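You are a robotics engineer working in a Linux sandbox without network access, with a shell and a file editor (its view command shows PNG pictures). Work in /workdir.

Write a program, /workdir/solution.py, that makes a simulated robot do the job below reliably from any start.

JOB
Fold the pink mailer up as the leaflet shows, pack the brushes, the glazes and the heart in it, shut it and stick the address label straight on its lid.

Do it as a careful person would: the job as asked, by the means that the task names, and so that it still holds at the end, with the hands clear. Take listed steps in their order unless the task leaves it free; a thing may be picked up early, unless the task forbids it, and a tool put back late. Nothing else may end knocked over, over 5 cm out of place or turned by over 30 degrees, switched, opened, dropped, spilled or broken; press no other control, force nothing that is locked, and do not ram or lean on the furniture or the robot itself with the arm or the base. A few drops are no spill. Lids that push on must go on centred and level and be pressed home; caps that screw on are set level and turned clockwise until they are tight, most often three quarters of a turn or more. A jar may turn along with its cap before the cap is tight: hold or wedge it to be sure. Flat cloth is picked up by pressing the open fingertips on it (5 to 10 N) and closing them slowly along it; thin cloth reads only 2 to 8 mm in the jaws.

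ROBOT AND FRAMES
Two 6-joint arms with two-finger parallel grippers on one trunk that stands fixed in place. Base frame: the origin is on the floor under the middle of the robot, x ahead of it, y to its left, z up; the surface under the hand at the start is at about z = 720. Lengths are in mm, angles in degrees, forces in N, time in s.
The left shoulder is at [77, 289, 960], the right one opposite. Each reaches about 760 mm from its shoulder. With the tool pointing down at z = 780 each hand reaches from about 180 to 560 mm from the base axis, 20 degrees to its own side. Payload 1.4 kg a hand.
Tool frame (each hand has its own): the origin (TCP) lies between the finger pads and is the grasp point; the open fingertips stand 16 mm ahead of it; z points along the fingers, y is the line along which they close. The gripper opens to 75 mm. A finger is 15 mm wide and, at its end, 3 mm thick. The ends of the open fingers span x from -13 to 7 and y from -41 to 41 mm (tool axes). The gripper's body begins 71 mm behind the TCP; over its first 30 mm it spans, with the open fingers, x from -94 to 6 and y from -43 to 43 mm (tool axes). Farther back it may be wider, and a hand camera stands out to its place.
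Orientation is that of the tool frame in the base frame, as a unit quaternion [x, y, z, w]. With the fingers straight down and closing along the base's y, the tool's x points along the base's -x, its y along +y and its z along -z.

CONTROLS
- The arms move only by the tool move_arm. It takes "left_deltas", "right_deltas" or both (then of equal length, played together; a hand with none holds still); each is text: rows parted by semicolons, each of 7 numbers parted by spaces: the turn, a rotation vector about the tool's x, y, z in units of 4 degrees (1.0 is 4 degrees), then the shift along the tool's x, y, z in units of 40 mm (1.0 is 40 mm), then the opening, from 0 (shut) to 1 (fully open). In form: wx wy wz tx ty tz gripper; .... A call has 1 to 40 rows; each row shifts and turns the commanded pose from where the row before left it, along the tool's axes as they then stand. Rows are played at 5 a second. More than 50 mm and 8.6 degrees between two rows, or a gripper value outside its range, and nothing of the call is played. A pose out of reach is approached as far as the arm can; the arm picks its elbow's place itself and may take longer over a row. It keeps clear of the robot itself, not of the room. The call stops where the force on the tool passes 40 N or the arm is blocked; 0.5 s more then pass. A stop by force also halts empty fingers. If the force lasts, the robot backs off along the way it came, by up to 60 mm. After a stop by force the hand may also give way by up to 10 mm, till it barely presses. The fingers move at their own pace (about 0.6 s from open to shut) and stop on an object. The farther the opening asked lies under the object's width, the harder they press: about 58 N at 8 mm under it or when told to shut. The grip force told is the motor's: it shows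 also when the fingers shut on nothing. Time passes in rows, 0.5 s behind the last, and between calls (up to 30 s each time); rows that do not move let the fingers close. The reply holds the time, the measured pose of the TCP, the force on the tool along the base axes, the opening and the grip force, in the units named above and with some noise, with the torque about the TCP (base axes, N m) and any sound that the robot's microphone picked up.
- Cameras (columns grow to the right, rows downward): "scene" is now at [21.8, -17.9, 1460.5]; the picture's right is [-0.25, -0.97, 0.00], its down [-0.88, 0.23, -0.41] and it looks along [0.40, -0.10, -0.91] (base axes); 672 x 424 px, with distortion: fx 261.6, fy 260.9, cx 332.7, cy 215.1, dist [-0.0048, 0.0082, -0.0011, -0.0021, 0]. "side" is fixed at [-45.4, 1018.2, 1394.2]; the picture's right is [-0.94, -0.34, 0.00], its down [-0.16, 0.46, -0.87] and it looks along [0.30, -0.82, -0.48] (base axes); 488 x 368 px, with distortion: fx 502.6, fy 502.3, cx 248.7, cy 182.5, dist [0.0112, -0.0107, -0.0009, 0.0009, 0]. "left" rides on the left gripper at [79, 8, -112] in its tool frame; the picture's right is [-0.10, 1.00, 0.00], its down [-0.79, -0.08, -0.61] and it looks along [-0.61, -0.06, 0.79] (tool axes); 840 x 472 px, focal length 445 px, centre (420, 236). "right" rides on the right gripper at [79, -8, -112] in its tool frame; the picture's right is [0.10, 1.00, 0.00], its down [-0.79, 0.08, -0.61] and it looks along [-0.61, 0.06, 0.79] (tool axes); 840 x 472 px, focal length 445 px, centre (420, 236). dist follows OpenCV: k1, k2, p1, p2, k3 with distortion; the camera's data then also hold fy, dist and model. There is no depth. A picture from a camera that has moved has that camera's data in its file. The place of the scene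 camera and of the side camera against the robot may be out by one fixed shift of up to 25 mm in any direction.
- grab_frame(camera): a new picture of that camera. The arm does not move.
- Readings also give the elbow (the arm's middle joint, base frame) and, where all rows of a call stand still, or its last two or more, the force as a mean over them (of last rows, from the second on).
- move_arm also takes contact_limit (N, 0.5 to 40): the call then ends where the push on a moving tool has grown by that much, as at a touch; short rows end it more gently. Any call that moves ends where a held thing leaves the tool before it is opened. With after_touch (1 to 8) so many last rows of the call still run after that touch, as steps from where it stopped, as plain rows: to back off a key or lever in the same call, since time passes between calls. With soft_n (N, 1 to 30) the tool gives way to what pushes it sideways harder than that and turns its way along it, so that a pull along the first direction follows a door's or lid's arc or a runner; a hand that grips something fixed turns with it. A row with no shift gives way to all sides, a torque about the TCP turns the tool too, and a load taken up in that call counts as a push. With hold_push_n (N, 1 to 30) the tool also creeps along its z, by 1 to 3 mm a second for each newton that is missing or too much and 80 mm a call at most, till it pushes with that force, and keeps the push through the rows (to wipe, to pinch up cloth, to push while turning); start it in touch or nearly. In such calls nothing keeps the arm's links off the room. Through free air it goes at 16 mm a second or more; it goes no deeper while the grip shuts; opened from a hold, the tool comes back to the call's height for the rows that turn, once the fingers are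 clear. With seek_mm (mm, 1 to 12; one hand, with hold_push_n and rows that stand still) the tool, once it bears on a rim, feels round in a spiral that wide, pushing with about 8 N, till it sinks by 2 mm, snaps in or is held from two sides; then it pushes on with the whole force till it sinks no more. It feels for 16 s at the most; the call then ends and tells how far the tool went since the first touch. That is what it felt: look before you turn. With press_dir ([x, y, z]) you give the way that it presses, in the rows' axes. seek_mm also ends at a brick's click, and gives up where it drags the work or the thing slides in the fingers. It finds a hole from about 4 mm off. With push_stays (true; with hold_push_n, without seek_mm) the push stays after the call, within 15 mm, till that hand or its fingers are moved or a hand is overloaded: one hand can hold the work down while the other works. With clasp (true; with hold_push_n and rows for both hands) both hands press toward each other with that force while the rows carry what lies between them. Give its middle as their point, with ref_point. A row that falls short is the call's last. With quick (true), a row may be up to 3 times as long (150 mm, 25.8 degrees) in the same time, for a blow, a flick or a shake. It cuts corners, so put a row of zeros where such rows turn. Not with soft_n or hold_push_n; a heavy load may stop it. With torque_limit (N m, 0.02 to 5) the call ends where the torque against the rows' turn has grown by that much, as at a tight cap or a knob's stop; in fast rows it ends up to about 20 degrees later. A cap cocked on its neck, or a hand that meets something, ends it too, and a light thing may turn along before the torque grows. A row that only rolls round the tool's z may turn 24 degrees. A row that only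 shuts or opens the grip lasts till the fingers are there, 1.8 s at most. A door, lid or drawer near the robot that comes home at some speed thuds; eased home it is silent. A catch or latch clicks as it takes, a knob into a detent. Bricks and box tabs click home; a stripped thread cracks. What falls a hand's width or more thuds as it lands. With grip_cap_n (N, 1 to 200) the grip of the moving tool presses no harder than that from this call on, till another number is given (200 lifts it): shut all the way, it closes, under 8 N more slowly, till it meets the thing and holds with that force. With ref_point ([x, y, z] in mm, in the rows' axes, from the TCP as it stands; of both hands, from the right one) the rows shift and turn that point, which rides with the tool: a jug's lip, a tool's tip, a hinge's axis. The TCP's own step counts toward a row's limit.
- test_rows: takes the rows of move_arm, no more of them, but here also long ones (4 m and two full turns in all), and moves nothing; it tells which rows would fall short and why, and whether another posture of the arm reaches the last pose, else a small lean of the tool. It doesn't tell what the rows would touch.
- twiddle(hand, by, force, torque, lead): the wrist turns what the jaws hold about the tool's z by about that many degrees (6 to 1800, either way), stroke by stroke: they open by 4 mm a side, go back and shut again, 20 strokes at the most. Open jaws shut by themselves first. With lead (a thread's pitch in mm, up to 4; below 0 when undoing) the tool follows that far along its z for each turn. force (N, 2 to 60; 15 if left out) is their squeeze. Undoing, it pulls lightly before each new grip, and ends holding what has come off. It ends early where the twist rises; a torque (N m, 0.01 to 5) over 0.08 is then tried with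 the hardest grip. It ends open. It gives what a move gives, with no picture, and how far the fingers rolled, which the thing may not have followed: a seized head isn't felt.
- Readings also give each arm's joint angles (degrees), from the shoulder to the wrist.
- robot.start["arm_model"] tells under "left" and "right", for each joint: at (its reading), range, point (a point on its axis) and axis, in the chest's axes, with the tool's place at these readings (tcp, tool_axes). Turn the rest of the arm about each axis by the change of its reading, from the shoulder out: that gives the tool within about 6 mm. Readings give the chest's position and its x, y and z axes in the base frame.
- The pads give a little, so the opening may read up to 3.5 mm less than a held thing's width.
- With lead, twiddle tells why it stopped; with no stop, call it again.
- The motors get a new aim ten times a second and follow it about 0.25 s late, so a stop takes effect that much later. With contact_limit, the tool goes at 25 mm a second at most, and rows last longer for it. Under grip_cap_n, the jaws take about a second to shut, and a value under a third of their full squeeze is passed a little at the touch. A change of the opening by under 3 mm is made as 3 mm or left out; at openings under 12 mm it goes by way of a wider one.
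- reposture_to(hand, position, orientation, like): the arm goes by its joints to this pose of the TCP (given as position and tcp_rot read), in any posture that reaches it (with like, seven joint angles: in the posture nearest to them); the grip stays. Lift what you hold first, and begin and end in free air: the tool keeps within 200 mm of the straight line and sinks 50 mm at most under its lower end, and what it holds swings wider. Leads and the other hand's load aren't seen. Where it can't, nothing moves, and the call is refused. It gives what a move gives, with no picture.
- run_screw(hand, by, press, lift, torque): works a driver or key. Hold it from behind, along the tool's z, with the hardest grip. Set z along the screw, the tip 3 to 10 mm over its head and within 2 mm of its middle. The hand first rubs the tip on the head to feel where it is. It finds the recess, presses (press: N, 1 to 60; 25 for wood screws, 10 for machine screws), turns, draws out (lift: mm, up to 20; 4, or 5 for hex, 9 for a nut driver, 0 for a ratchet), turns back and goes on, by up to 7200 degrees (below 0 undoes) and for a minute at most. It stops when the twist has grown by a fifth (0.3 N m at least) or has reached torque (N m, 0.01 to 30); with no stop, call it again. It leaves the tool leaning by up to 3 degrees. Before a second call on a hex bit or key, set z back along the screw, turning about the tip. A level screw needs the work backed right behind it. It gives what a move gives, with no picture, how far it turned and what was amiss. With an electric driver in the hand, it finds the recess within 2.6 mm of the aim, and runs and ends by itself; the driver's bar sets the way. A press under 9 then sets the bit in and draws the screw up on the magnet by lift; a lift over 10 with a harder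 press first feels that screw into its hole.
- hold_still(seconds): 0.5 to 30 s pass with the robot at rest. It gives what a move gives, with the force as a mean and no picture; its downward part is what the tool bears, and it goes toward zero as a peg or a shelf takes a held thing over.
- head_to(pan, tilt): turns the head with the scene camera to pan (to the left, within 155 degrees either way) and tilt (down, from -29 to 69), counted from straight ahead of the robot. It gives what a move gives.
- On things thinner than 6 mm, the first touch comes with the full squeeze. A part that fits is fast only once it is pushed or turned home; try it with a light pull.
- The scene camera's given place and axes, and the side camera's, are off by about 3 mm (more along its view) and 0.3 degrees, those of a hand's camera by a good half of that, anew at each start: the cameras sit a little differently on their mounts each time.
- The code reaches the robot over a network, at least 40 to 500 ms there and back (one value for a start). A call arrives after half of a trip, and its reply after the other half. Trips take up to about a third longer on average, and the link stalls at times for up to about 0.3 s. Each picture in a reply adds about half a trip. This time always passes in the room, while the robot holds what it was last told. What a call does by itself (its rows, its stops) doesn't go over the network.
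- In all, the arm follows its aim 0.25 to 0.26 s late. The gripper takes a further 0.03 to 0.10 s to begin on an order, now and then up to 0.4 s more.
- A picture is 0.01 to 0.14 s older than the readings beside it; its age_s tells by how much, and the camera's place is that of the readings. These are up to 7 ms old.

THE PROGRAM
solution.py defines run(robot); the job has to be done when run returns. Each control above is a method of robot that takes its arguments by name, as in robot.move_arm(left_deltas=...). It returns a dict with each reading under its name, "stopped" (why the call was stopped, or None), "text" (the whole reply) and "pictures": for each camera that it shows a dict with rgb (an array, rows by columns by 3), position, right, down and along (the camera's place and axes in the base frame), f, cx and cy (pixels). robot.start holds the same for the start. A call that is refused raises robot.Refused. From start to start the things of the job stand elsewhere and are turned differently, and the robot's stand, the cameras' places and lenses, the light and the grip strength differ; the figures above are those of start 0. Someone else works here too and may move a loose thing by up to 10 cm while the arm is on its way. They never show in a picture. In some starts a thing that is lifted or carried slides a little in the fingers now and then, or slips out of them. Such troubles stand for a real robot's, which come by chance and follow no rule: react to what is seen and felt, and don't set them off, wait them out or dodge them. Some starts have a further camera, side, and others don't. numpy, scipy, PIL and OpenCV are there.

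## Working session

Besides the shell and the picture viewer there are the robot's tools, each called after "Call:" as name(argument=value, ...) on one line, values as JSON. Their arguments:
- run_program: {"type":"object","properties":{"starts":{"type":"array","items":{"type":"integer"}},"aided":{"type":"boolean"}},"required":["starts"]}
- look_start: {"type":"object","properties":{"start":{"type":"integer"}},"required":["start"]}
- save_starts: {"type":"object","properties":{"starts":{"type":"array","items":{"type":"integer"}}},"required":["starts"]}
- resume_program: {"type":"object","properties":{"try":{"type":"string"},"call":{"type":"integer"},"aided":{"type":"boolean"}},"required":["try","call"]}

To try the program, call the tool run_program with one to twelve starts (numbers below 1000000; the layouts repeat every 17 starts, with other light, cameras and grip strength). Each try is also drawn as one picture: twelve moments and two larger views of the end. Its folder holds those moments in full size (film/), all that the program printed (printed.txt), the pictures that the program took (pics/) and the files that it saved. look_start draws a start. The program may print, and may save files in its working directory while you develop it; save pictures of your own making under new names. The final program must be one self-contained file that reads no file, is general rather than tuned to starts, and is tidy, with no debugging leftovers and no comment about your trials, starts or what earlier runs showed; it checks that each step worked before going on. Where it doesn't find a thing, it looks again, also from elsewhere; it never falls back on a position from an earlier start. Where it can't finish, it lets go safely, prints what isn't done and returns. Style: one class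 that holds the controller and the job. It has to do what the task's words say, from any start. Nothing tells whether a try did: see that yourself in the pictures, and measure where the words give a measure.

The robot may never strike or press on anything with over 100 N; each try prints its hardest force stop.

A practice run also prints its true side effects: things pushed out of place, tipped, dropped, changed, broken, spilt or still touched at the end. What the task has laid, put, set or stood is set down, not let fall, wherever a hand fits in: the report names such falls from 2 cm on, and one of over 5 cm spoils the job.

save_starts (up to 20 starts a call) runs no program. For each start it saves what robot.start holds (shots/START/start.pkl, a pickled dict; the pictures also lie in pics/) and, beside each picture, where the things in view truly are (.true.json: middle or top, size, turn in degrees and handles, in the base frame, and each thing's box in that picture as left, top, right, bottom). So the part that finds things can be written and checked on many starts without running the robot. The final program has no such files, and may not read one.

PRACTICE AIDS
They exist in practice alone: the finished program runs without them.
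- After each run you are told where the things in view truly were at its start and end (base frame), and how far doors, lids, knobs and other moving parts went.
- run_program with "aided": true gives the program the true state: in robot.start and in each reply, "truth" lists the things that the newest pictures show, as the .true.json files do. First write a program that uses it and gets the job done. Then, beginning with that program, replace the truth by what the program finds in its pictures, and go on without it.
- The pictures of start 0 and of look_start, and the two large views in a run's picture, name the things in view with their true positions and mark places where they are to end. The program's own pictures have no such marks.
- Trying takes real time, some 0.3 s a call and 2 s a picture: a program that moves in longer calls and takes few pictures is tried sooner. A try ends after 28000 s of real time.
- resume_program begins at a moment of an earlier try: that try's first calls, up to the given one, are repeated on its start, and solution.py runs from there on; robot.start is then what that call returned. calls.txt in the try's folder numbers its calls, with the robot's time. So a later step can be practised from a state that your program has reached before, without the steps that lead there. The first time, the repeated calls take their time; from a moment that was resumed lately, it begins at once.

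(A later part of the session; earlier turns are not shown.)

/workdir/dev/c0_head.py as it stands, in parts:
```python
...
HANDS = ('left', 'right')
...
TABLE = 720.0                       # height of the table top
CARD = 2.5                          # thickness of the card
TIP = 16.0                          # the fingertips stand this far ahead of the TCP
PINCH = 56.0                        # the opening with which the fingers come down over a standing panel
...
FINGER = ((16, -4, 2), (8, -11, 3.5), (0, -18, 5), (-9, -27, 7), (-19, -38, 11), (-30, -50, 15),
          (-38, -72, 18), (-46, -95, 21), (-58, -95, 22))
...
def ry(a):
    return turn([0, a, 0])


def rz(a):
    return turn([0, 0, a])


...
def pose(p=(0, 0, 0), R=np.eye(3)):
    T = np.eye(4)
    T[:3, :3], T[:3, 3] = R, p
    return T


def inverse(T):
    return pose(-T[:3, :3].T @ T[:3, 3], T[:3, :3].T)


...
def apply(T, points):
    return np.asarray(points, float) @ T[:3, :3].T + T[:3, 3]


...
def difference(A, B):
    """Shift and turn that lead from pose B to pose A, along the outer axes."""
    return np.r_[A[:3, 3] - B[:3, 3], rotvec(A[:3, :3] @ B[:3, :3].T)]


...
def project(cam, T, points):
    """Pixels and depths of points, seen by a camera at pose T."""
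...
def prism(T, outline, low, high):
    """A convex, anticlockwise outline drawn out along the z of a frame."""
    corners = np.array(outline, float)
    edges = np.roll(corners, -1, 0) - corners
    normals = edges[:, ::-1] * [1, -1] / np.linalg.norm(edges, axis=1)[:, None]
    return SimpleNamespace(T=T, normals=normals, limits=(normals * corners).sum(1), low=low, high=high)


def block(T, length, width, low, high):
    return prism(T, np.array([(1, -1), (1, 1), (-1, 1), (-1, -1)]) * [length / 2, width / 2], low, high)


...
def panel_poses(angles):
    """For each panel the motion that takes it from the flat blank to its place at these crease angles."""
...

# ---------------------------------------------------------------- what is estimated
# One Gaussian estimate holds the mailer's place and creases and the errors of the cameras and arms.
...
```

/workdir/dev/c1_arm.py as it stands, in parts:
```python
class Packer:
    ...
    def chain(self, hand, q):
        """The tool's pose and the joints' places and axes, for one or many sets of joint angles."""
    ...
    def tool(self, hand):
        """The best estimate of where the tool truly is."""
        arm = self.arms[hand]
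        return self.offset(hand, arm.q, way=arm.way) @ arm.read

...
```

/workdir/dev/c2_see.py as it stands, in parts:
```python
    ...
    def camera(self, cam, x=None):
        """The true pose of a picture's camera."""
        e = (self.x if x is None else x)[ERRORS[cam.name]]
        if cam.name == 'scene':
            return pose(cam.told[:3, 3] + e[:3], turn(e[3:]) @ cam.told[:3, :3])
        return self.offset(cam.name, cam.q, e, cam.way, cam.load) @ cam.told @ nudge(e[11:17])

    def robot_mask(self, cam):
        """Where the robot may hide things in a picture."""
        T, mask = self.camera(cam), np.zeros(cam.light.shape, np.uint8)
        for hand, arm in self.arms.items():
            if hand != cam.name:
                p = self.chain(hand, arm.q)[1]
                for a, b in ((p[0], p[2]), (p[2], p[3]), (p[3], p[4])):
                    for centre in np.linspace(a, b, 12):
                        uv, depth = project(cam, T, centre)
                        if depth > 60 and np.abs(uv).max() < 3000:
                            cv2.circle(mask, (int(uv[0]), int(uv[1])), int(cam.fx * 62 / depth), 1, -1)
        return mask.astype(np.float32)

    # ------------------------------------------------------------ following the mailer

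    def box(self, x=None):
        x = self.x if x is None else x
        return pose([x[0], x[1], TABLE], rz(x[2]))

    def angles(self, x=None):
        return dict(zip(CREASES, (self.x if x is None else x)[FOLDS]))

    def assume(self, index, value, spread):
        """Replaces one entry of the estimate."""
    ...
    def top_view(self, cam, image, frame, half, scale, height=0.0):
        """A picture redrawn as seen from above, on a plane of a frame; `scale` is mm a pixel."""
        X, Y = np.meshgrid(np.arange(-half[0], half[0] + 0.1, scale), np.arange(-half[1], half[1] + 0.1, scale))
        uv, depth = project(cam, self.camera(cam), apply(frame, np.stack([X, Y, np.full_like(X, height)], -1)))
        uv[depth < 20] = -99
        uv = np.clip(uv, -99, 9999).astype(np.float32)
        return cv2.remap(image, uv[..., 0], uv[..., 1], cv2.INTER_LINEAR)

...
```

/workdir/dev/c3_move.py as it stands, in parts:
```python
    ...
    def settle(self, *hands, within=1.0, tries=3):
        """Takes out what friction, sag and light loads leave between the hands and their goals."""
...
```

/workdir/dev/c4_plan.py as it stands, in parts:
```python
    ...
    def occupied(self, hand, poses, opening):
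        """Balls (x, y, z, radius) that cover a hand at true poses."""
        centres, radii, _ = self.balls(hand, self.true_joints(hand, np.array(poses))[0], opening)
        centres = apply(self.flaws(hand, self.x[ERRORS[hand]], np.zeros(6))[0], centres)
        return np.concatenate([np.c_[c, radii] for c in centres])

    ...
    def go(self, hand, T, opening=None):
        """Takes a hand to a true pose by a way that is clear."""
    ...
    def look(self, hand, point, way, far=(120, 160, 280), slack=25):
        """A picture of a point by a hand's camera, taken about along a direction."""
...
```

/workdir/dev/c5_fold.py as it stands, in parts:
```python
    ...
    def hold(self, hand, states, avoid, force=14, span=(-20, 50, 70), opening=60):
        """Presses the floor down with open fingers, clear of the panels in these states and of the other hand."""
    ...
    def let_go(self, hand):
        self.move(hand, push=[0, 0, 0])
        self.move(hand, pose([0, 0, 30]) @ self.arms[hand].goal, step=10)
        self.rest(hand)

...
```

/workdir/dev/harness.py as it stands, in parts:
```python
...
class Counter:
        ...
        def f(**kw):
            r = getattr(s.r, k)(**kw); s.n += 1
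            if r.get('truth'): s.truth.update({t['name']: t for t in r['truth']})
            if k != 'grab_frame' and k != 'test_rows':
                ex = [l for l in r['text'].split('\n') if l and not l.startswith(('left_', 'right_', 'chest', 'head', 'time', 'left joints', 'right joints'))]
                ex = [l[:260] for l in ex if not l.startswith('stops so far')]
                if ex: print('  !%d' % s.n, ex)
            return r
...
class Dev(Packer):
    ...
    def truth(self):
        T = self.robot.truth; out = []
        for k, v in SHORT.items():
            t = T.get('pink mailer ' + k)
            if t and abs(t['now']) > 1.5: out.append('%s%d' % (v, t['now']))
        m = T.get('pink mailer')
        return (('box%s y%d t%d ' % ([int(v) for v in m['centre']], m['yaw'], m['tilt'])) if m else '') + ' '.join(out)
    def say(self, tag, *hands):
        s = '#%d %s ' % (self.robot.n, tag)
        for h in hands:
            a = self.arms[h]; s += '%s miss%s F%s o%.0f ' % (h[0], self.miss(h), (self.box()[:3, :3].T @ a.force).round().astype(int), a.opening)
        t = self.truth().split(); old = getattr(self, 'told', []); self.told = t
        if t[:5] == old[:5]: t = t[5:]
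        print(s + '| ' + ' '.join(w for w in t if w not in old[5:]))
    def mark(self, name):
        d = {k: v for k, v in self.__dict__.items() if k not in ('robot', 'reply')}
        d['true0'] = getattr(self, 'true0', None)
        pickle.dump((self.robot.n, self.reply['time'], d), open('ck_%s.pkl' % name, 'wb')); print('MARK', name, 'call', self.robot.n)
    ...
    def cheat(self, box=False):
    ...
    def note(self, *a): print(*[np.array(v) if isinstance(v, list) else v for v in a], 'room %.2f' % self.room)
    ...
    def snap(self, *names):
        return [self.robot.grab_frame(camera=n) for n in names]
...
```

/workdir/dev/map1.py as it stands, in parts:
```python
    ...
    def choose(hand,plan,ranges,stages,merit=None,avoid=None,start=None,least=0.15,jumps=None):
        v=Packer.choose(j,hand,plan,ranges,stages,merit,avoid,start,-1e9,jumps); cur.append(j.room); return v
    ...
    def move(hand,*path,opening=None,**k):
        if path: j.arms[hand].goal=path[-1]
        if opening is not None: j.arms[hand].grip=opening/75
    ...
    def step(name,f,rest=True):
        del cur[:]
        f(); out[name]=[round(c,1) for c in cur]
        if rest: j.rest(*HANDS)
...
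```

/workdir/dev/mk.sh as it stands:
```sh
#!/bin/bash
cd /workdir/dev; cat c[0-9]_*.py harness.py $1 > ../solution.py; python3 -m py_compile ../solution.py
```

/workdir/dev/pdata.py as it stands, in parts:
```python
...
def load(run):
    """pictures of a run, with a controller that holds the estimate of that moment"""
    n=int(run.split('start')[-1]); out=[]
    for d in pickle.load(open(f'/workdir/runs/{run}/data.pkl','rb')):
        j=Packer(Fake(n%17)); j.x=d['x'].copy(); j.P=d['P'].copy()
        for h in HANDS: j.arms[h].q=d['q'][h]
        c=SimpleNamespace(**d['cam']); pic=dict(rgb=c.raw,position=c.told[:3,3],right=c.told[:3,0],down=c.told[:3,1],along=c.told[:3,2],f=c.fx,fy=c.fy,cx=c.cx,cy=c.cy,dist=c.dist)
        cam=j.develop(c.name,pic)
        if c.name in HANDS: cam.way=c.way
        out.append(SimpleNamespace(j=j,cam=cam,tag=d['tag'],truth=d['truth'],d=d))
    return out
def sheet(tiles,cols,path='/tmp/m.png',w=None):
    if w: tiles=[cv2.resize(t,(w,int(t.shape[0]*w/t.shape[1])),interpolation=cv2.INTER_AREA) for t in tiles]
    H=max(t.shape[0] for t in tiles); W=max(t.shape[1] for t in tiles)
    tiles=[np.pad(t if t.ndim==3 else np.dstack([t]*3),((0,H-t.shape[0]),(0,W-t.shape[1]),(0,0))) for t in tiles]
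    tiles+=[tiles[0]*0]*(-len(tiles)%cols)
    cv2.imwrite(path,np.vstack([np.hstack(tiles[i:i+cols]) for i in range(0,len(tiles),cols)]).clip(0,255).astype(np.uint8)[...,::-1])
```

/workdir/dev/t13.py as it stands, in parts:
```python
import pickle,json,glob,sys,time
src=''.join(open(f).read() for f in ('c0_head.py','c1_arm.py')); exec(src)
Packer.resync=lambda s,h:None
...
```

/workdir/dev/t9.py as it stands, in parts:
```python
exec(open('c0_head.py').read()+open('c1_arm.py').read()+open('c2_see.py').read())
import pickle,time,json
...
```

View /tmp/m.png

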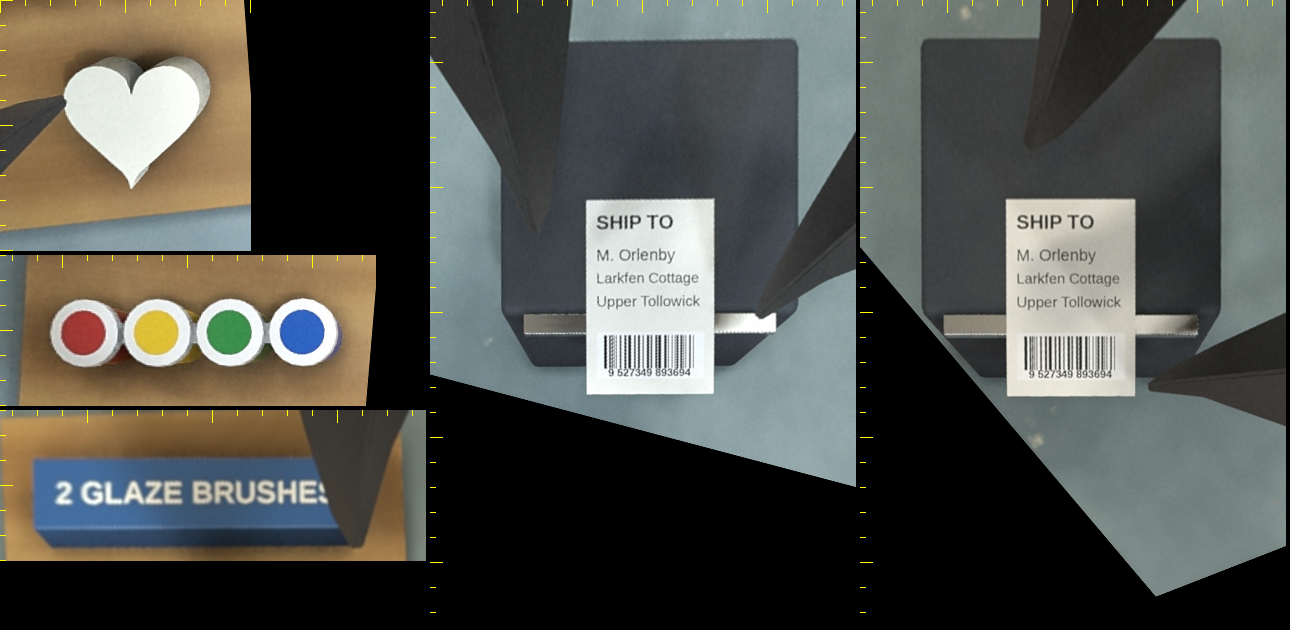

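```bash
cd /workdir/dev && python3 - <<'E'
s=open('c0_head.py').read()
s=s.replace('''def block(T, length, width, low, high):
    return prism(T, np.array([(1, -1), (1, 1), (-1, 1), (-1, -1)]) * [length / 2, width / 2], low, high)
''','''def oblong(length, width, y=0.0):
    return np.array([(1, -1), (1, 1), (-1, 1), (-1, -1)]) * [length / 2, width / 2] + [0, y]


def disc(radius, x=0.0):
    t = np.linspace(0, 2 * np.pi, 24, endpoint=False)
    return np.c_[x + radius * np.cos(t), radius * np.sin(t)]


def block(T, length, width, low, high):
    return prism(T, oblong(length, width), low, high)
''')
s=s.replace('''# ---------------------------------------------------------------- what is estimated''','''# ---------------------------------------------------------------- how things look from above

WHITE, WOOD, DARK, GREEN, PINK = (205, 203, 190), (140, 103, 62), (48, 50, 52), (115, 128, 125), (195, 140, 143)


def make_looks():
    """Each thing: the area that is compared, then its patches as outline, colour and the height of their sides."""
    t = np.linspace(0, 2 * np.pi, 60, endpoint=False)
    heart = 1.69 * np.c_[5 * np.cos(2 * t) - 13 * np.cos(t) + 2 * np.cos(3 * t) + np.cos(4 * t) - 2.54, 16 * np.sin(t) ** 3]
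    pots = list(zip((-43, -14.3, 14.3, 43), ((165, 50, 42), (212, 175, 35), (62, 130, 65), (48, 88, 155))))
    label = [(oblong(50, 76), WHITE, 0), (oblong(37, 13, -22), (120, 120, 112), 0)]
    label += [(oblong(length, 4.5, y) + [length / 2 - 21, 0], (140, 138, 130), 0)
              for length, y in ((30, 29), (31, 16), (40, 7), (41, -2))]
    return {
        'brushes': [oblong(148, 46), (oblong(130, 28), (55, 92, 145), 16), (oblong(113, 9), (115, 135, 165), 0)],
        'glazes': [oblong(128, 42), *[(disc(13, x), WHITE, 18) for x, _ in pots], *[(disc(8.8, x), c, 0) for x, c in pots]],
        'heart': [disc(38, -2), (heart, WHITE, 17)],
        'board': [oblong(210, 280), (oblong(170, 240), WOOD, 10), (oblong(130, 28, -75), (70, 100, 145), 0),
                  (oblong(112, 26), (160, 160, 135), 0)],
        'label': [oblong(62, 88), *label],
        'feeder': [oblong(160, 190, 30), (oblong(120, 110, 49), DARK, 75), *label],
        'leaflet': [oblong(550, 60, -5), (oblong(486, 60, 30), WHITE, 0)],
    }


LOOKS = make_looks()
TOPS = {'brushes': 26, 'glazes': 28, 'heart': 27, 'board': 10, 'label': 75, 'feeder': 75, 'leaflet': 0}


# ---------------------------------------------------------------- what is estimated''')
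open('c0_head.py','w').write(s)

s=open('c2_see.py').read()
a=s.index('    def robot_mask'); b=s.index('    # ------------------------------------------------------------ following')
s=s[:a]+'''    def robot_mask(self, cam):
        """Where the robot may hide things in a picture."""
        T, mask = self.camera(cam), np.zeros(cam.light.shape, np.uint8)
        solids = [[(x, y, z) for x in (-100, 168) for y in (-480, 480) for z in (830, 900)]]
        for hand, arm in self.arms.items():
            for side in (-1, 1):
                solids.append(apply(self.tool(hand), [(x, side * (arm.opening / 2 + y), z) for z, back, thick in FINGER
                                                      for x in (back - 2, 9) for y in (-2, thick + 2)]))
            solids.append(apply(self.tool(hand), [(x, y, z) for x in (-95, 9) for y in (-50, 50) for z in (-50, -90)]))
            if hand != cam.name:
                p = self.chain(hand, arm.q)[1]
                solids.append(apply(self.tool(hand), [(x, y, z) for x in (0, 98) for y in (-22, 22) for z in (-104, -140)]))
                for centre in np.concatenate([np.linspace(p[a], p[b], 12) for a, b in ((0, 2), (2, 3), (3, 4))]):
                    uv, depth = project(cam, T, centre)
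                    if depth > 60 and np.abs(uv).max() < 3000:
                        cv2.circle(mask, (int(uv[0]), int(uv[1])), int(cam.fx * 62 / depth), 1, -1)
        for corners in solids:
            uv, depth = project(cam, T, np.array(corners, float))
            if (depth > 15).sum() > 3:
                cv2.fillConvexPoly(mask, cv2.convexHull(np.int32(np.clip(uv[depth > 15], -9999, 9999))), 1)
        return mask.astype(np.float32)

'''+s[b:]
s+='''
    # ------------------------------------------------------------ finding the other things

    @staticmethod
    def paint(look, yaw, scale, slant, ground):
        """A thing as it is redrawn from above, and the area to compare. `slant` is where its sides show."""
        size = int(np.linalg.norm(look[0], axis=1).max() / scale) + 1
        image, area = np.full((2 * size + 1, 2 * size + 1, 3), ground, np.uint8), np.zeros((2 * size + 1,) * 2, np.uint8)

        def fill(canvas, outline, colour, shift=0.0):
            corners = (outline @ rz(yaw)[:2, :2].T + shift) / scale + size
            cv2.fillPoly(canvas, [np.round(corners * 16).astype(np.int32)], colour, cv2.LINE_8, 4)

        fill(area, look[0], 1)
        for outline, colour, height in look[1:]:
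            for depth in np.arange(0, height, scale):
                fill(image, outline, np.multiply(colour, 0.6 if sum(colour) > 200 else 0.8).tolist(), slant * depth)
        for outline, colour, _ in look[1:]:
            fill(image, outline, colour)
        return cv2.GaussianBlur(image.astype(np.float32), (0, 0), 0.8), area.astype(np.float32)

    def match(self, cam, name, frame, reach, yaws, scale, ground):
        """The best likeness of a thing whose top lies in the plane of a frame, and its pose there."""
        eye = apply(inverse(frame), self.camera(cam)[:3, 3])
        half = (np.linalg.norm(LOOKS[name][0], axis=1).max() // scale + 1 + np.ceil(np.divide(reach, scale))) * scale
        seen = np.float32(self.top_view(cam, 1 - cam.hidden, frame, half, scale) > 0.99)
        view = (self.top_view(cam, cam.rgb, frame, half, scale) - 128) * seen[..., None]
        channels, squares, best = cv2.split(view), (view ** 2).sum(-1), (-1.0, frame)

        def sums(image, template):
            return cv2.matchTemplate(image, template, cv2.TM_CCORR).astype(float)

        for yaw in yaws:
            image, area = self.paint(LOOKS[name], yaw, scale, eye[:2] / eye[2], ground)
            image = (image - image[area > 0].mean(0)) * area[..., None]
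            count = np.maximum(sums(seen, area), 1)
            view_sum = np.array([sums(channel, area) for channel in channels])
            image_sum = np.array([sums(seen, channel) for channel in cv2.split(image)])
            both = sums(view, image) - (view_sum * image_sum).sum(0) / count
            view_spread = sums(squares, area) - (view_sum ** 2).sum(0) / count
            image_spread = sums(seen, (image ** 2).sum(-1)) - (image_sum ** 2).sum(0) / count
            whole = (image ** 2).sum()
            score = both / np.sqrt(np.maximum(view_spread, 0.15 * image_spread) * np.maximum(image_spread, 0.7 * whole) + 1)
            v, u = np.unravel_index(score.argmax(), score.shape)
            if score[v, u] > best[0]:
                shift = (np.array([u, v]) - (np.array(score.shape[::-1]) - 1) / 2) * scale
                best = (score[v, u], frame @ pose([*shift, 0], rz(yaw)))
        return best

    def locate(self, cam, name, frame, reach, swing, ground):
        """Seeks a thing within a reach and a swing of a frame, coarsely and then finely."""
        fine = np.linalg.norm(self.camera(cam)[:3, 3] - frame[:3, 3]) / cam.fx * 0.7
        coarse = max(np.ptp(LOOKS[name][0], axis=0).min() / 24, 1.4 * fine)
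        frame = self.match(cam, name, frame, np.multiply(reach, (1, 1)), np.arange(-swing, swing + 1, 6), coarse, ground)[1]
        frame = self.match(cam, name, frame, (2 * coarse,) * 2, np.arange(-6, 6.1, 2), (coarse * fine) ** 0.5, ground)[1]
        return self.match(cam, name, frame, (coarse,) * 2, np.arange(-1.5, 1.6, 0.5), fine, ground)
'''
open('c2_see.py','w').write(s)
E
cat >> pdata.py <<'E'
def mine(e,name,z=None):
    m=e.truth['pink mailer']; t=e.truth[name]
    G=e.j.box()@inverse(pose([*m['centre'][:2],720],rz(m['yaw'])))
    return G@pose([*t['centre'][:2],t['foot_top_z'][1] if z is None else z],rz(t['yaw']-90*(name=='heart')))
np.set_printoptions(precision=1,suppress=True)
E
cat > t4.py <<'E'
exec(open('pdata.py').read())
tiles=[]
for n in range(17,23):
    E=load('052_start%d'%n); e=E[0]; t0=time.time(); out=[]; im=e.cam.raw.copy(); im[e.cam.hidden>0]//=2
    for name,tn,c,reach,sw,g in (('glazes','glazes',(450,350),(300,300),180,WOOD),('brushes','brushes',(450,350),(300,300),90,WOOD),('heart','heart',(450,350),(300,300),180,WOOD),('board','goods board',(450,350),(300,300),180,GREEN),('feeder','address label',(420,-420),(250,250),60,GREEN),('leaflet',None,(720,0),(300,200),36,GREEN)):
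        s,T=e.j.locate(e.cam,name,pose([*c,TABLE+TOPS[name]],rz(-90)),reach,sw,g)
        for l in LOOKS[name][1:2]: cv2.polylines(im,[project(e.cam,e.j.camera(e.cam),apply(T,np.c_[l[0],0*l[0][:,0]]))[0].astype(np.int32)],True,(255,0,0))
        out.append('%s %.2f %s'%(name[:3],s,difference(T,mine(E[2],tn))[[0,1,5]].round() if tn else ''))
    print(n,' '.join(out),'%.0fs'%(time.time()-t0)); tiles.append(im); out=[]
    for k,name,tn,g in ((1,'glazes','glazes',WOOD),(1,'brushes','brushes',WOOD),(1,'heart','heart',WOOD),(2,'label','address label',DARK)):
        e=E[k]; s,T=e.j.locate(e.cam,name,mine(e,tn)@pose([7,-9,0],rz(8)),25,18,g); out.append('%s %.2f %s'%(name[:3],s,difference(T,mine(e,tn))[[0,1,5]]))
    print('   ',' '.join(out),'%.0fs'%(time.time()-t0))
sheet(tiles,3,w=560)
E
python3 t4.py
```

```text
17 gla 0.04 [  83.  111. -163.] bru 0.00 [ 152.   89. -151.] hea 0.12 [  3.  99. -60.] boa 0.53 [  3.   0. 179.] fee 0.70 [-4. -1.  2.] lea 0.75  6s
    gla 0.83 [2.8 4.1 0. ] bru 0.63 [ 3.7  3.1 -0. ] hea 0.91 [ 2.   2.7 -1. ] lab 0.86 [ 1.1 -1.1 -0.5] 10s
18 gla 0.03 [-132.  138.  179.] bru 0.10 [ -33.  145. -169.] hea 0.03 [-194.  142.  -74.] boa 0.45 [44. 29. 88.] fee 0.53 [-266.  140.  105.] lea 0.71  4s
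    gla 0.81 [ 4.6 -1.6 -0. ] bru 0.71 [ 3.8 -1.3  0.5] hea 0.93 [ 5.6 -1.2  1. ] lab 0.88 [-0.3 -3.6  0. ] 6s
19 gla 0.33 [-132.  170.  119.] bru 0.88 [-4.  0.  0.] hea 0.94 [-5.  2.  1.] boa 0.51 [  -3.    5. -179.] fee 0.87 [ 2. -0.  3.] lea 0.71  5s
    gla 0.88 [-2.4  0.4  0.5] bru 0.68 [-31.8  -2.5   0.5] hea 0.94 [-2.3  1.   0.5] lab 0.88 [ 6.  -2.9 -0. ] 8s
20 gla 0.06 [194.  31.  94.] bru -0.04 [212. 111.  92.] hea 0.11 [ 214.  -30. -174.] boa 0.47 [  7.   8. 176.] fee 0.86 [-2. -1.  6.] lea 0.73  4s
    gla 0.88 [-0.6  1.5 -0.5] bru 0.71 [-1.5  1.2 -0.5] hea 0.94 [-0.1  2.2 -0.5] lab 0.81 [-2.5 -0.1 -0.5] 6s
21 gla 0.02 [174. -92.   2.] bru -0.01 [121. -69.   7.] hea 0.07 [249. -72. 103.] boa 0.67 [   1.    0. -179.] fee 0.88 [ 3. -1.  0.] lea 0.61  7s
    gla 0.85 [-3.8  4.6  1. ] bru 0.70 [-2.6  7.5  0.5] hea 0.52 [-4.7  5.6 -1.5] lab 0.88 [ 4.5 -0.7  0.5] 10s
22 gla 0.37 [-281.  139.  -60.] bru 0.83 [  -2.   -4. -180.] hea 0.86 [ -4.   6. 126.] boa 0.49 [  3.  -2. 179.] fee 0.72 [ 0.  2. -3.] lea 0.73  7s
    gla 0.77 [ 7.   0.5 -0. ] bru 0.60 [ 5.7  0.7 -1. ] hea 0.59 [ -7.3 -12.9  17. ] lab 0.82 [ 5.4 -2.   0. ] 9s<string>:652: RuntimeWarning: invalid value encountered in sqrt
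```

View /tmp/m.png

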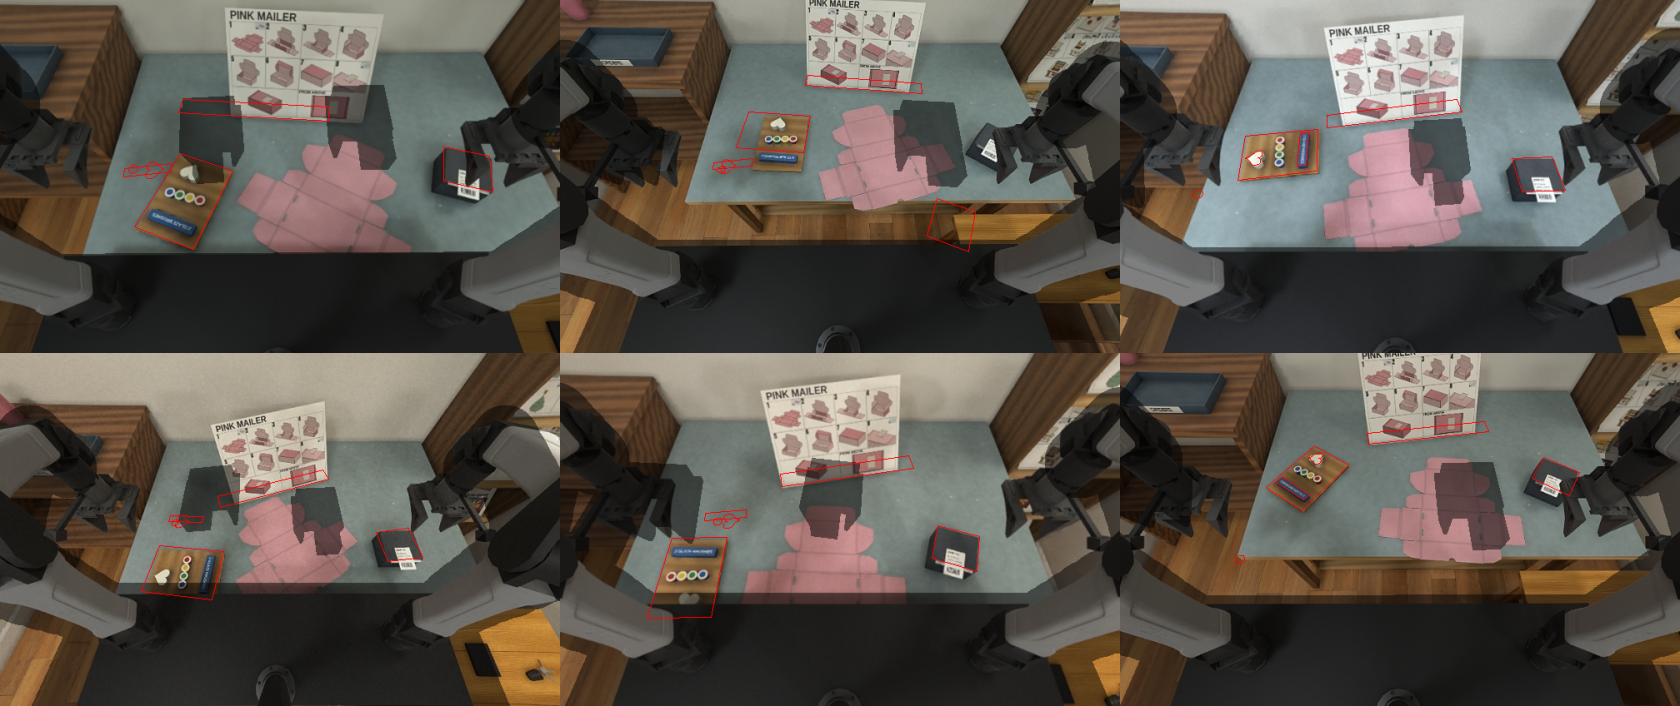

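```bash
cd /workdir/dev && python3 - <<'E'
s=open('c2_see.py').read()
s=s.replace("score = both / np.sqrt(np.maximum(view_spread, 0.15 * image_spread) * np.maximum(image_spread, 0.7 * whole) + 1)",
"score = both / np.sqrt(np.maximum(view_spread, 0.15 * whole) * np.maximum(image_spread, 0.7 * whole))")
s=s.replace("for x in (-100, 168)","for x in (-100, 158)")
open('c2_see.py','w').write(s)
s=open('c0_head.py').read()
s=s.replace("oblong(130, 28, -75)","oblong(130, 28, 75)").replace("[oblong(550, 60, -5), (oblong(486, 60, 30), WHITE, 0)]","[oblong(480, 44, -8), (oblong(420, 60, 30), WHITE, 0)]")
s=s.replace("(oblong(112, 26), (160, 160, 135), 0)]","(oblong(112, 26), (160, 160, 135), 0), (disc(22) - [0, 75], WHITE, 0)]")
open('c0_head.py','w').write(s)
s=open('pdata.py').read()
s=s.replace("for h in HANDS: j.arms[h].q=d['q'][h]","for h in HANDS: j.arms[h].q=d['q'][h]; j.arms[h].read=j.chain(h,d['q'][h])[0]; j.arms[h].opening=d.get('o',{}).get(h,75)")
open('pdata.py','w').write(s)
E
python3 t4.py
```

```text
17 gla 0.79 [ 1. -1.  0.] bru 0.81 [   2.   -1. -180.] hea 0.97 [ 1. -1. -0.] boa 0.61 [ 8. 12.  9.] fee 0.86 [-4. -1.  2.] lea 0.91  7s
    gla 0.87 [2.8 4.1 0. ] bru 0.63 [ 3.7  3.1 -0. ] hea 0.92 [ 2.   2.7 -1. ] lab 0.85 [ 1.1 -1.1 -0.5] 12s
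18 gla 0.75 [-2. -0.  1.] bru 0.90 [  -1.    0. -180.] hea 0.95 [-4.  1. -1.] boa 0.63 [ 7. 12.  8.] fee 0.73 [-2.  1. -2.] lea 0.93  5s
    gla 0.81 [ 4.6 -1.6 -0. ] bru 0.71 [ 3.8 -1.3  0.5] hea 0.93 [ 5.6 -1.2  1. ] lab 0.88 [-0.3 -3.6  0. ] 8s
19 gla 0.76 [-4.  1.  1.] bru 0.88 [-4.  0.  0.] hea 0.94 [-5.  2.  1.] boa 0.69 [-6.  5.  3.] fee 0.90 [2. 0. 1.] lea 0.91  5s
    gla 0.88 [-2.4  0.4  0.5] bru 0.74 [-1.9  0.2  0.5] hea 0.94 [-2.3  1.   0.5] lab 0.88 [ 6.  -2.9 -0. ] 7s
20 gla 0.74 [ 0.  1. -0.] bru 0.80 [  -1.   -0. -180.] hea 0.92 [ 1.  2. -3.] boa 0.62 [-18.   8.  -4.] fee 0.89 [-2. -1.  1.] lea 0.86  3s
    gla 0.88 [-0.6  1.5 -0.5] bru 0.75 [-7.4  1.7 -1. ] hea 0.94 [-0.1  2.2 -0.5] lab 0.81 [-2.5 -0.1 -0.5] 6s
21 gla 0.77 [-4.  1.  1.] bru 0.88 [-5.  1.  1.] hea 0.59 [ 408. -288.   -1.] boa 0.66 [ 1. -0.  1.] fee 0.88 [ 3. -1.  0.] lea 0.89  6s
    gla 0.88 [-3.8  4.6  0.5] bru 0.79 [-2.4  6.8  0.5] hea 0.52 [-4.7  5.6 -1.5] lab 0.88 [ 4.5 -0.7  0.5] 8s
22 gla 0.73 [ 1. -1.  1.] bru 0.83 [  -2.   -4. -180.] hea 0.95 [-1. -1. -1.] boa 0.58 [15. 10. 10.] fee 0.94 [-0. -0. -0.] lea 0.94  5s
    gla 0.77 [ 7.   0.5 -0. ] bru 0.60 [ 5.7  0.7 -1. ] hea 0.67 [7.4 0.6 1. ] lab 0.82 [ 5.4 -2.   0. ] 9s
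```

View /tmp/m.png

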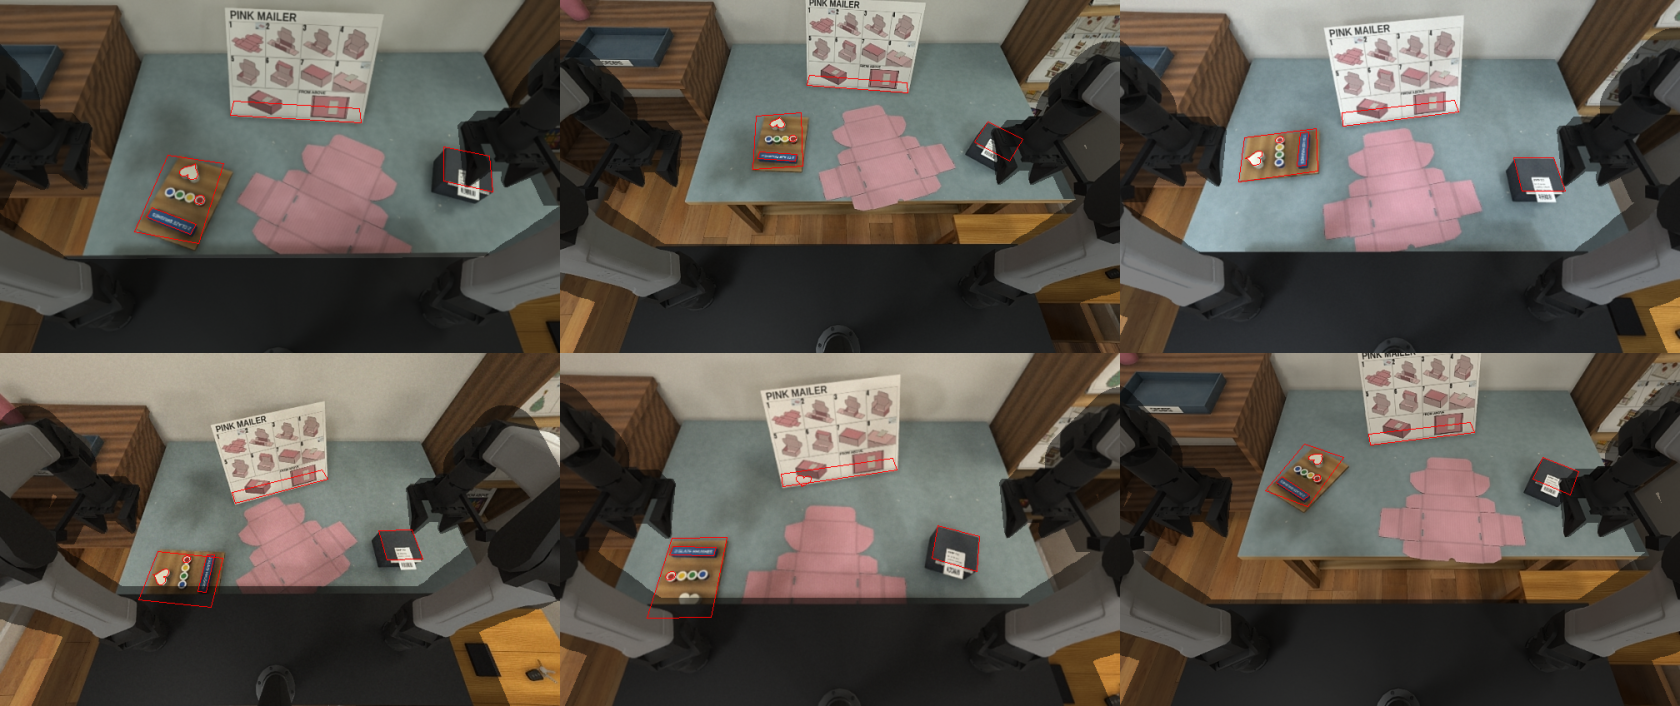

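```bash
cd /workdir/dev && cat > t5.py <<'E'
exec(open('pdata.py').read())
def ray(e,uv):
    c=e.cam; K=np.array([[c.fx,0,c.cx],[0,c.fy,c.cy],[0,0,1]]); p=cv2.undistortPoints(np.array([[uv]],float),K,np.array(c.dist,float))[0,0]
    T=e.j.camera(c); return T[:3,3],T[:3,:3]@[*p,1]
def at(e,uv,z): o,d=ray(e,uv); return o+d*(z-o[2])/d[2]
D={n:load('052_start%d'%n)[0] for n in range(17,23)}
tab={17:((172,65),(581,65)),19:((159,71),(524,71)),20:((185,106),(505,106)),21:((143,82),(517,82)),18:((204,52),(529,52)),22:((203,50),(530,50))}
for n,(a,b) in tab.items(): print(n,at(D[n],a,720),at(D[n],b,720),D[n].cam.fx)
cab={17:(112,15),19:(128,17),20:(156,63),21:(113,29)}
for z in (800,850,900,950,1000,1050): print(z,[at(D[n],uv,z)[:2]-at(D[n],tab[n][0],720)[:2] for n,uv in cab.items()])
import glob
sheet([cv2.imread(f)[...,::-1] for n in (13,10,0,4) for f in glob.glob(f'/workdir/shots/{n}/pics/000_side.png')],2)
E
python3 t5.py
```

```text
17 [952.9 492.4 720. ] [ 950.7 -777.5  720. ] 346.1
19 [991.1 585.7 720. ] [ 992.5 -675.8  720. ] 317.9
20 [926.8 604.2 720. ] [ 931.6 -729.2  720. ] 257.1
21 [933.4 658.6 720. ] [ 937.6 -635.2  720. ] 310.1
18 [1147.9  508.5  720. ] [1149.3 -774.4  720. ] 297.1
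22 [1108.7  477.8  720. ] [1111.5 -734.6  720. ] 309.8
800 [array([123.2, 174.8]), array([174.9, 111.7]), array([161. , 121.3]), array([168.3, 106.9])]
850 [array([ 43. , 123.2]), array([88.3, 57.6]), array([79.7, 65.1]), array([85.6, 48.4])]
900 [array([-37.2,  71.6]), array([1.7, 3.5]), array([-1.6,  8.9]), array([  3., -10.])]
950 [array([-117.4,   20.1]), array([-84.8, -50.5]), array([-83. , -47.3]), array([-79.7, -68.4])]
1000 [array([-197.6,  -31.5]), array([-171.4, -104.6]), array([-164.3, -103.5]), array([-162.3, -126.9])]
1050 [array([-277.8,  -83.1]), array([-258. , -158.7]), array([-245.6, -159.7]), array([-245. , -185.3])]
```

View /tmp/m.png

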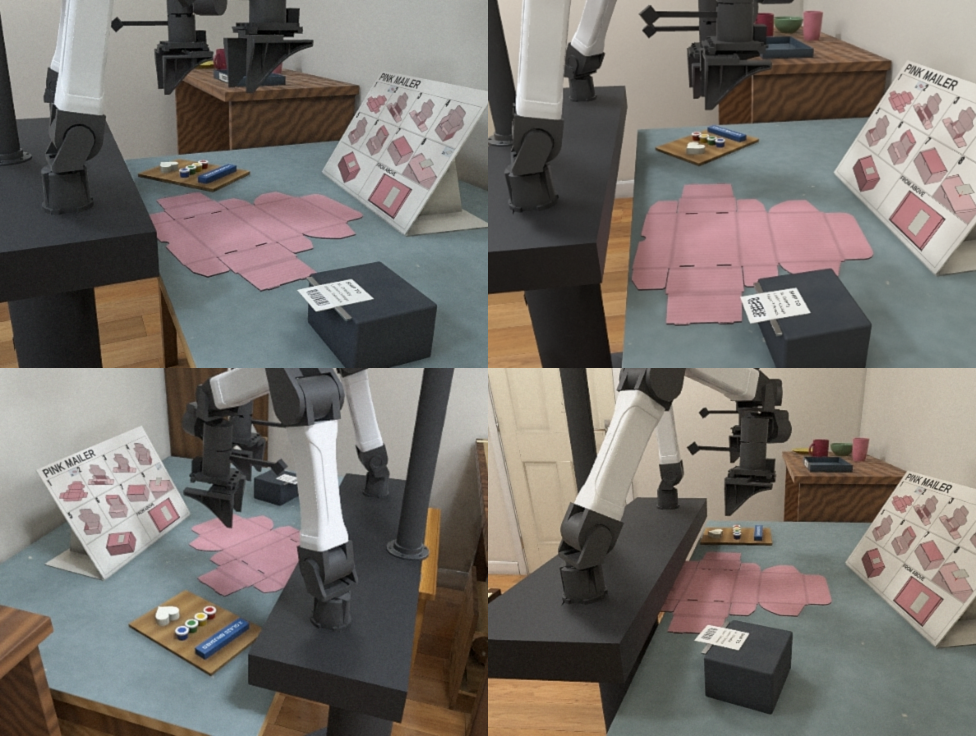

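```bash
cd /workdir/dev && cat > map2.py <<'E'
import pickle,glob,re
R={tuple(map(int,re.findall(r'-?\d+',f))):pickle.load(open(f,'rb')) for f in glob.glob('/tmp/map_*.pkl')}
keys=list(next(iter(R.values())))
print(' '*15+' '.join(k.replace('pry ','p').replace('push ','P').replace('swing ','S').replace('roll','r').replace('back ','B').replace('wing ','W').replace('flap ','T').replace('shut ','Z').replace(' ','').ljust(4)[:4] for k in keys))
def c(v): return '.' if v>=0.85 else ('x' if v<0 else str(int(v*10)))
for p in sorted(R,key=lambda p:(p[2],-p[1],p[0])): print('%4d %4d %4d '%p,' '.join(''.join(c(v) for v in R[p][k])[-4:].ljust(4) for k in keys))
E
sleep 540; python3 map2.py
```

```text
               plbe Plbe prbe Prbe pFl  PFl  pFr  PFr  Slfe Srfe pli  pri  Br   r1l  r2r  Bl   r1r  r2l  Wl   Wr   Tl   Tr   Zl   Zr  
 340    0 -105  .    ..   .    ..   .    2.   3    xx   ..   ..   .    .    4.x  ..   xx   4..  xx   ..   ..   .7   ..   ..   x.   x.  
 380    0 -105  .    ..   .    ..   .    4.   .    4x   ..   ..   .    .    ...  ..   6.   2.7  5.   ..   ..   ..   ..   ..   ..   5.  
 420    0 -105  .    ..   .    ..   .    7x   .    6.   ..   ..   .    .    8..  ..   ..   x.2  ..   ..   x.   ..   ..   ..   ..   ..  
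 460    0 -105  .    ..   .    ..   8    .8   .    ..   ..   ..   .    .    0.3  ..   ..   x.x  ..   ..   x.   ..   ..   ..   x.   ..  
 340  -80 -105  .    ..   .    ..   .    x.   5    x3   ..   ..   .    .    6.x  ..   xx   x.3  xx   ..   ..   .6   ..   ..   x.   x.  
 380  -80 -105  .    ..   .    ..   .    5x   .    44   ..   ..   .    .    ...  ..   4.   x.2  4.   ..   ..   ..   ..   ..   ..   8.  
 420  -80 -105  .    ..   .    ..   .    80   .    72   ..   ..   .    .    ...  ..   ..   x.x  ..   ..   x.   ..   ..   ..   x.   ..  
 460  -80 -105  .    ..   .    ..   3    .x   .    .x   ..   ..   .    .    7..  ..   ..   x.x  ..   ..   x.   ..   ..   ..   x.   ..  
 340 -160 -105  .    ..   .    ..   .    x.   7    xx   ..   ..   .    .    5.x  ..   xx   x.x  xx   ..   .7   .6   ..   ..   x.   x.  
 380 -160 -105  .    ..   .    ..   .    52   .    40   ..   ..   .    .    ...  ..   6.   x.x  6.   ..   8.   .6   ..   ..   x.   8.  
 420 -160 -105  0    ..   .    ..   .    74   .    7x   ..   ..   .    .    8..  ..   ..   x.x  ..   ..   x.   .7   .8   ..   x.   ..  
 300    0  -90  .    ..   .    ..   x    x6   x    xx   76   78   .    .    x.x  xx   xx   x.x  xx   xx   .8   .7   .6   .6   x.   x.  
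 340    0  -90  .    .2   .    ..   4    x8   4    x.   ..   ..   .    .    ..5  66   66   ..6  66   66   .6   .4   ..   ..   x.   x.  
 380    0  -90  .    ..   .    ..   .    3.   .    4.   ..   ..   .    .    8..  ..   ..   8..  ..   ..   ..   .8   ..   ..   1.   1.  
 420    0  -90  .    ..   .    ..   .    62   .    74   ..   ..   .    .    0.6  ..   ..   0.4  ..   ..   ..   .8   ..   ..   ..   ..  
 460    0  -90  .    ..   .    ..   .    ..   .    .2   ..   ..   .    .    x.2  ..   ..   x.2  ..   ..   ..   .8   ..   ..   ..   ..  
 300  -80  -90  .    ..   .    ..   x    x8   x    xx   76   7.   .    .    x.x  xx   xx   x.x  xx   xx   .7   .4   .8   .4   x.   x.  
 340  -80  -90  .    ..   .    ..   4    xx   4    x.   ..   ..   .    .    ..5  66   63   3.3  63   66   .7   .4   ..   ..   x.   x.  
 380  -80  -90  .    ..   .    ..   .    3.   .    3.   ..   ..   .    .    6..  ..   ..   x.3  ..   ..   ..   ..   ..   ..   1.   1.  
 420  -80  -90  .    ..   .    ..   .    60   .    72   ..   ..   .    .    8..  ..   ..   x.2  ..   ..   ..   ..   ..   ..   ..   ..  
 460  -80  -90  .    ..   .    ..   .    .1   .    .6   ..   ..   .    .    x.3  ..   ..   x.x  ..   ..   ..   .8   ..   ..   5.   ..  
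 300 -160  -90  .    ..   .    ..   x    x2   x    x.   3.   7.   .    .    x.x  xx   xx   x.x  xx   xx   45   .6   .6   .0   x.   x.  
 340 -160  -90  .    ..   .    ..   4    x.   4    x1   ..   ..   .    .    ..5  66   6x   x.1  6x   66   .6   .5   ..   ..   x.   x.  
 380 -160  -90  6    ..   .    ..   .    3.   .    31   ..   ..   .    .    ...  ..   ..   x.x  ..   ..   ..   .8   ..   ..   1.   1.  
 420 -160  -90  x    ..   .    ..   .    74   .    62   ..   ..   .    .    8..  ..   ..   x.x  ..   ..   ..   88   ..   ..   x.   ..  
 460 -160  -90  x    ..   .    ..   .    .8   .    .1   ..   ..   .    .    1.3  ..   ..   x.x  ..   ..   2.   x7   .x   ..   x.   ..  
```

```bash
cd /workdir/dev
cat > e41.py <<'E'
CK='/workdir/runs/027_start8/ck_placed.pkl'
def experiment(j):
    j.WHY=0.6; j.snap('scene'); j.cheat(True); hand='right'; name='right back ear'
    states=[{'back':a,name:92} for a in (0,24,48,72,92)]
    frames=[j.box()@panel_poses({**j.angles(),**s})[name] for s in ({},*states)]
    def plan(u,v,a0,a1,flip):
        pads=[pose([u,v,CARD/2],rz(a)@ry(90)@rz(90 if flip>0 else -90))@pose([2,0,10-TIP]) for a in (a0,*np.linspace(a0,a1,5))]
        P=[f@p for f,p in zip(frames,pads)]
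        return [P[0]@pose([0,0,-45]),*P]
    stages=[dict(opening=PINCH)]*2+[dict(opening=CARD,touch='card',folds=s,ignore=[name]) for s in states]
    v=j.choose(hand,plan,[(130,134,138),(88,96,103),(150,180,220),(200,238,265),(-1,0,1)],stages); j.note('pivot',v); path=plan(*v)
    j.hold('left',[{},{'back':45},{'back':90}],j.occupied(hand,path,PINCH),10,(110,150,165))
    j.go(hand,path[0],PINCH); j.move(hand,path[1],step=8); j.move(hand,path[2],opening=10,ramp=True,step=4,swing=6); j.settle(hand,tries=1)
    j.move(hand,opening=0,grip_cap_n=15); j.say('pinched',hand); j.mark('pinched')
    for s,T in zip(states[1:],path[3:]):
        j.move(hand,T,step=6,firm=False); j.snap('scene'); j.say('%d'%s['back'],hand)
    j.move(hand,push=[0,0,-6]); j.snap('scene'); j.say('6N',hand)
    j.move(hand,push=[0,0,-12]); j.snap('scene'); j.say('12N',hand)
    j.let_go('left'); j.snap('scene','side'); j.say('alone',hand)
    for d in ([25,0,0],[0,-40,0]):
        j.move(hand,push=[0,0,-3]); j.move(hand,pose(d)@j.arms[hand].goal,step=8); j.settle(hand,tries=1); j.move(hand,push=[0,0,-12]); j.snap('scene'); j.say('carried',hand)
E
bash mk.sh e41.py; python3 map2.py | tail -n +2 | grep -e ' -75 '
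```

```text
 340  -80  -75  .    ..   .    ..   2    x0   .    x.   7.   ..   .    .    ...  xx   ..   4.0  ..   xx   x7   .3   ..   ..   x.   x.  
 380  -80  -75  .    ..   .    ..   .    31   .    52   ..   ..   .    .    ...  8.   ..   ...  ..   ..   2.   27   ..   ..   x.   ..  
 420  -80  -75  .    ..   .    .2   .    70   .    8.   ..   ..   .    .    0.3  ..   ..   1.6  ..   ..   5.   x7   ..   ..   ..   ..  
 340 -160  -75  5    ..   .    ..   x    xx   .    2.   x.   ..   .    .    ...  xx   ..   4.x  ..   xx   x7   x3   ..   .6   x.   x.  
 380 -160  -75  0    ..   .    .5   .    23   .    5.   x.   ..   .    .    ...  ..   ..   x.2  ..   ..   x.   x7   ..   ..   x.   ..  
 420 -160  -75  x    ..   .    ..   .    72   .    8.   0.   ..   .    .    6.8  ..   ..   x.x  ..   ..   x.   x4   ..   ..   ..   ..  
```

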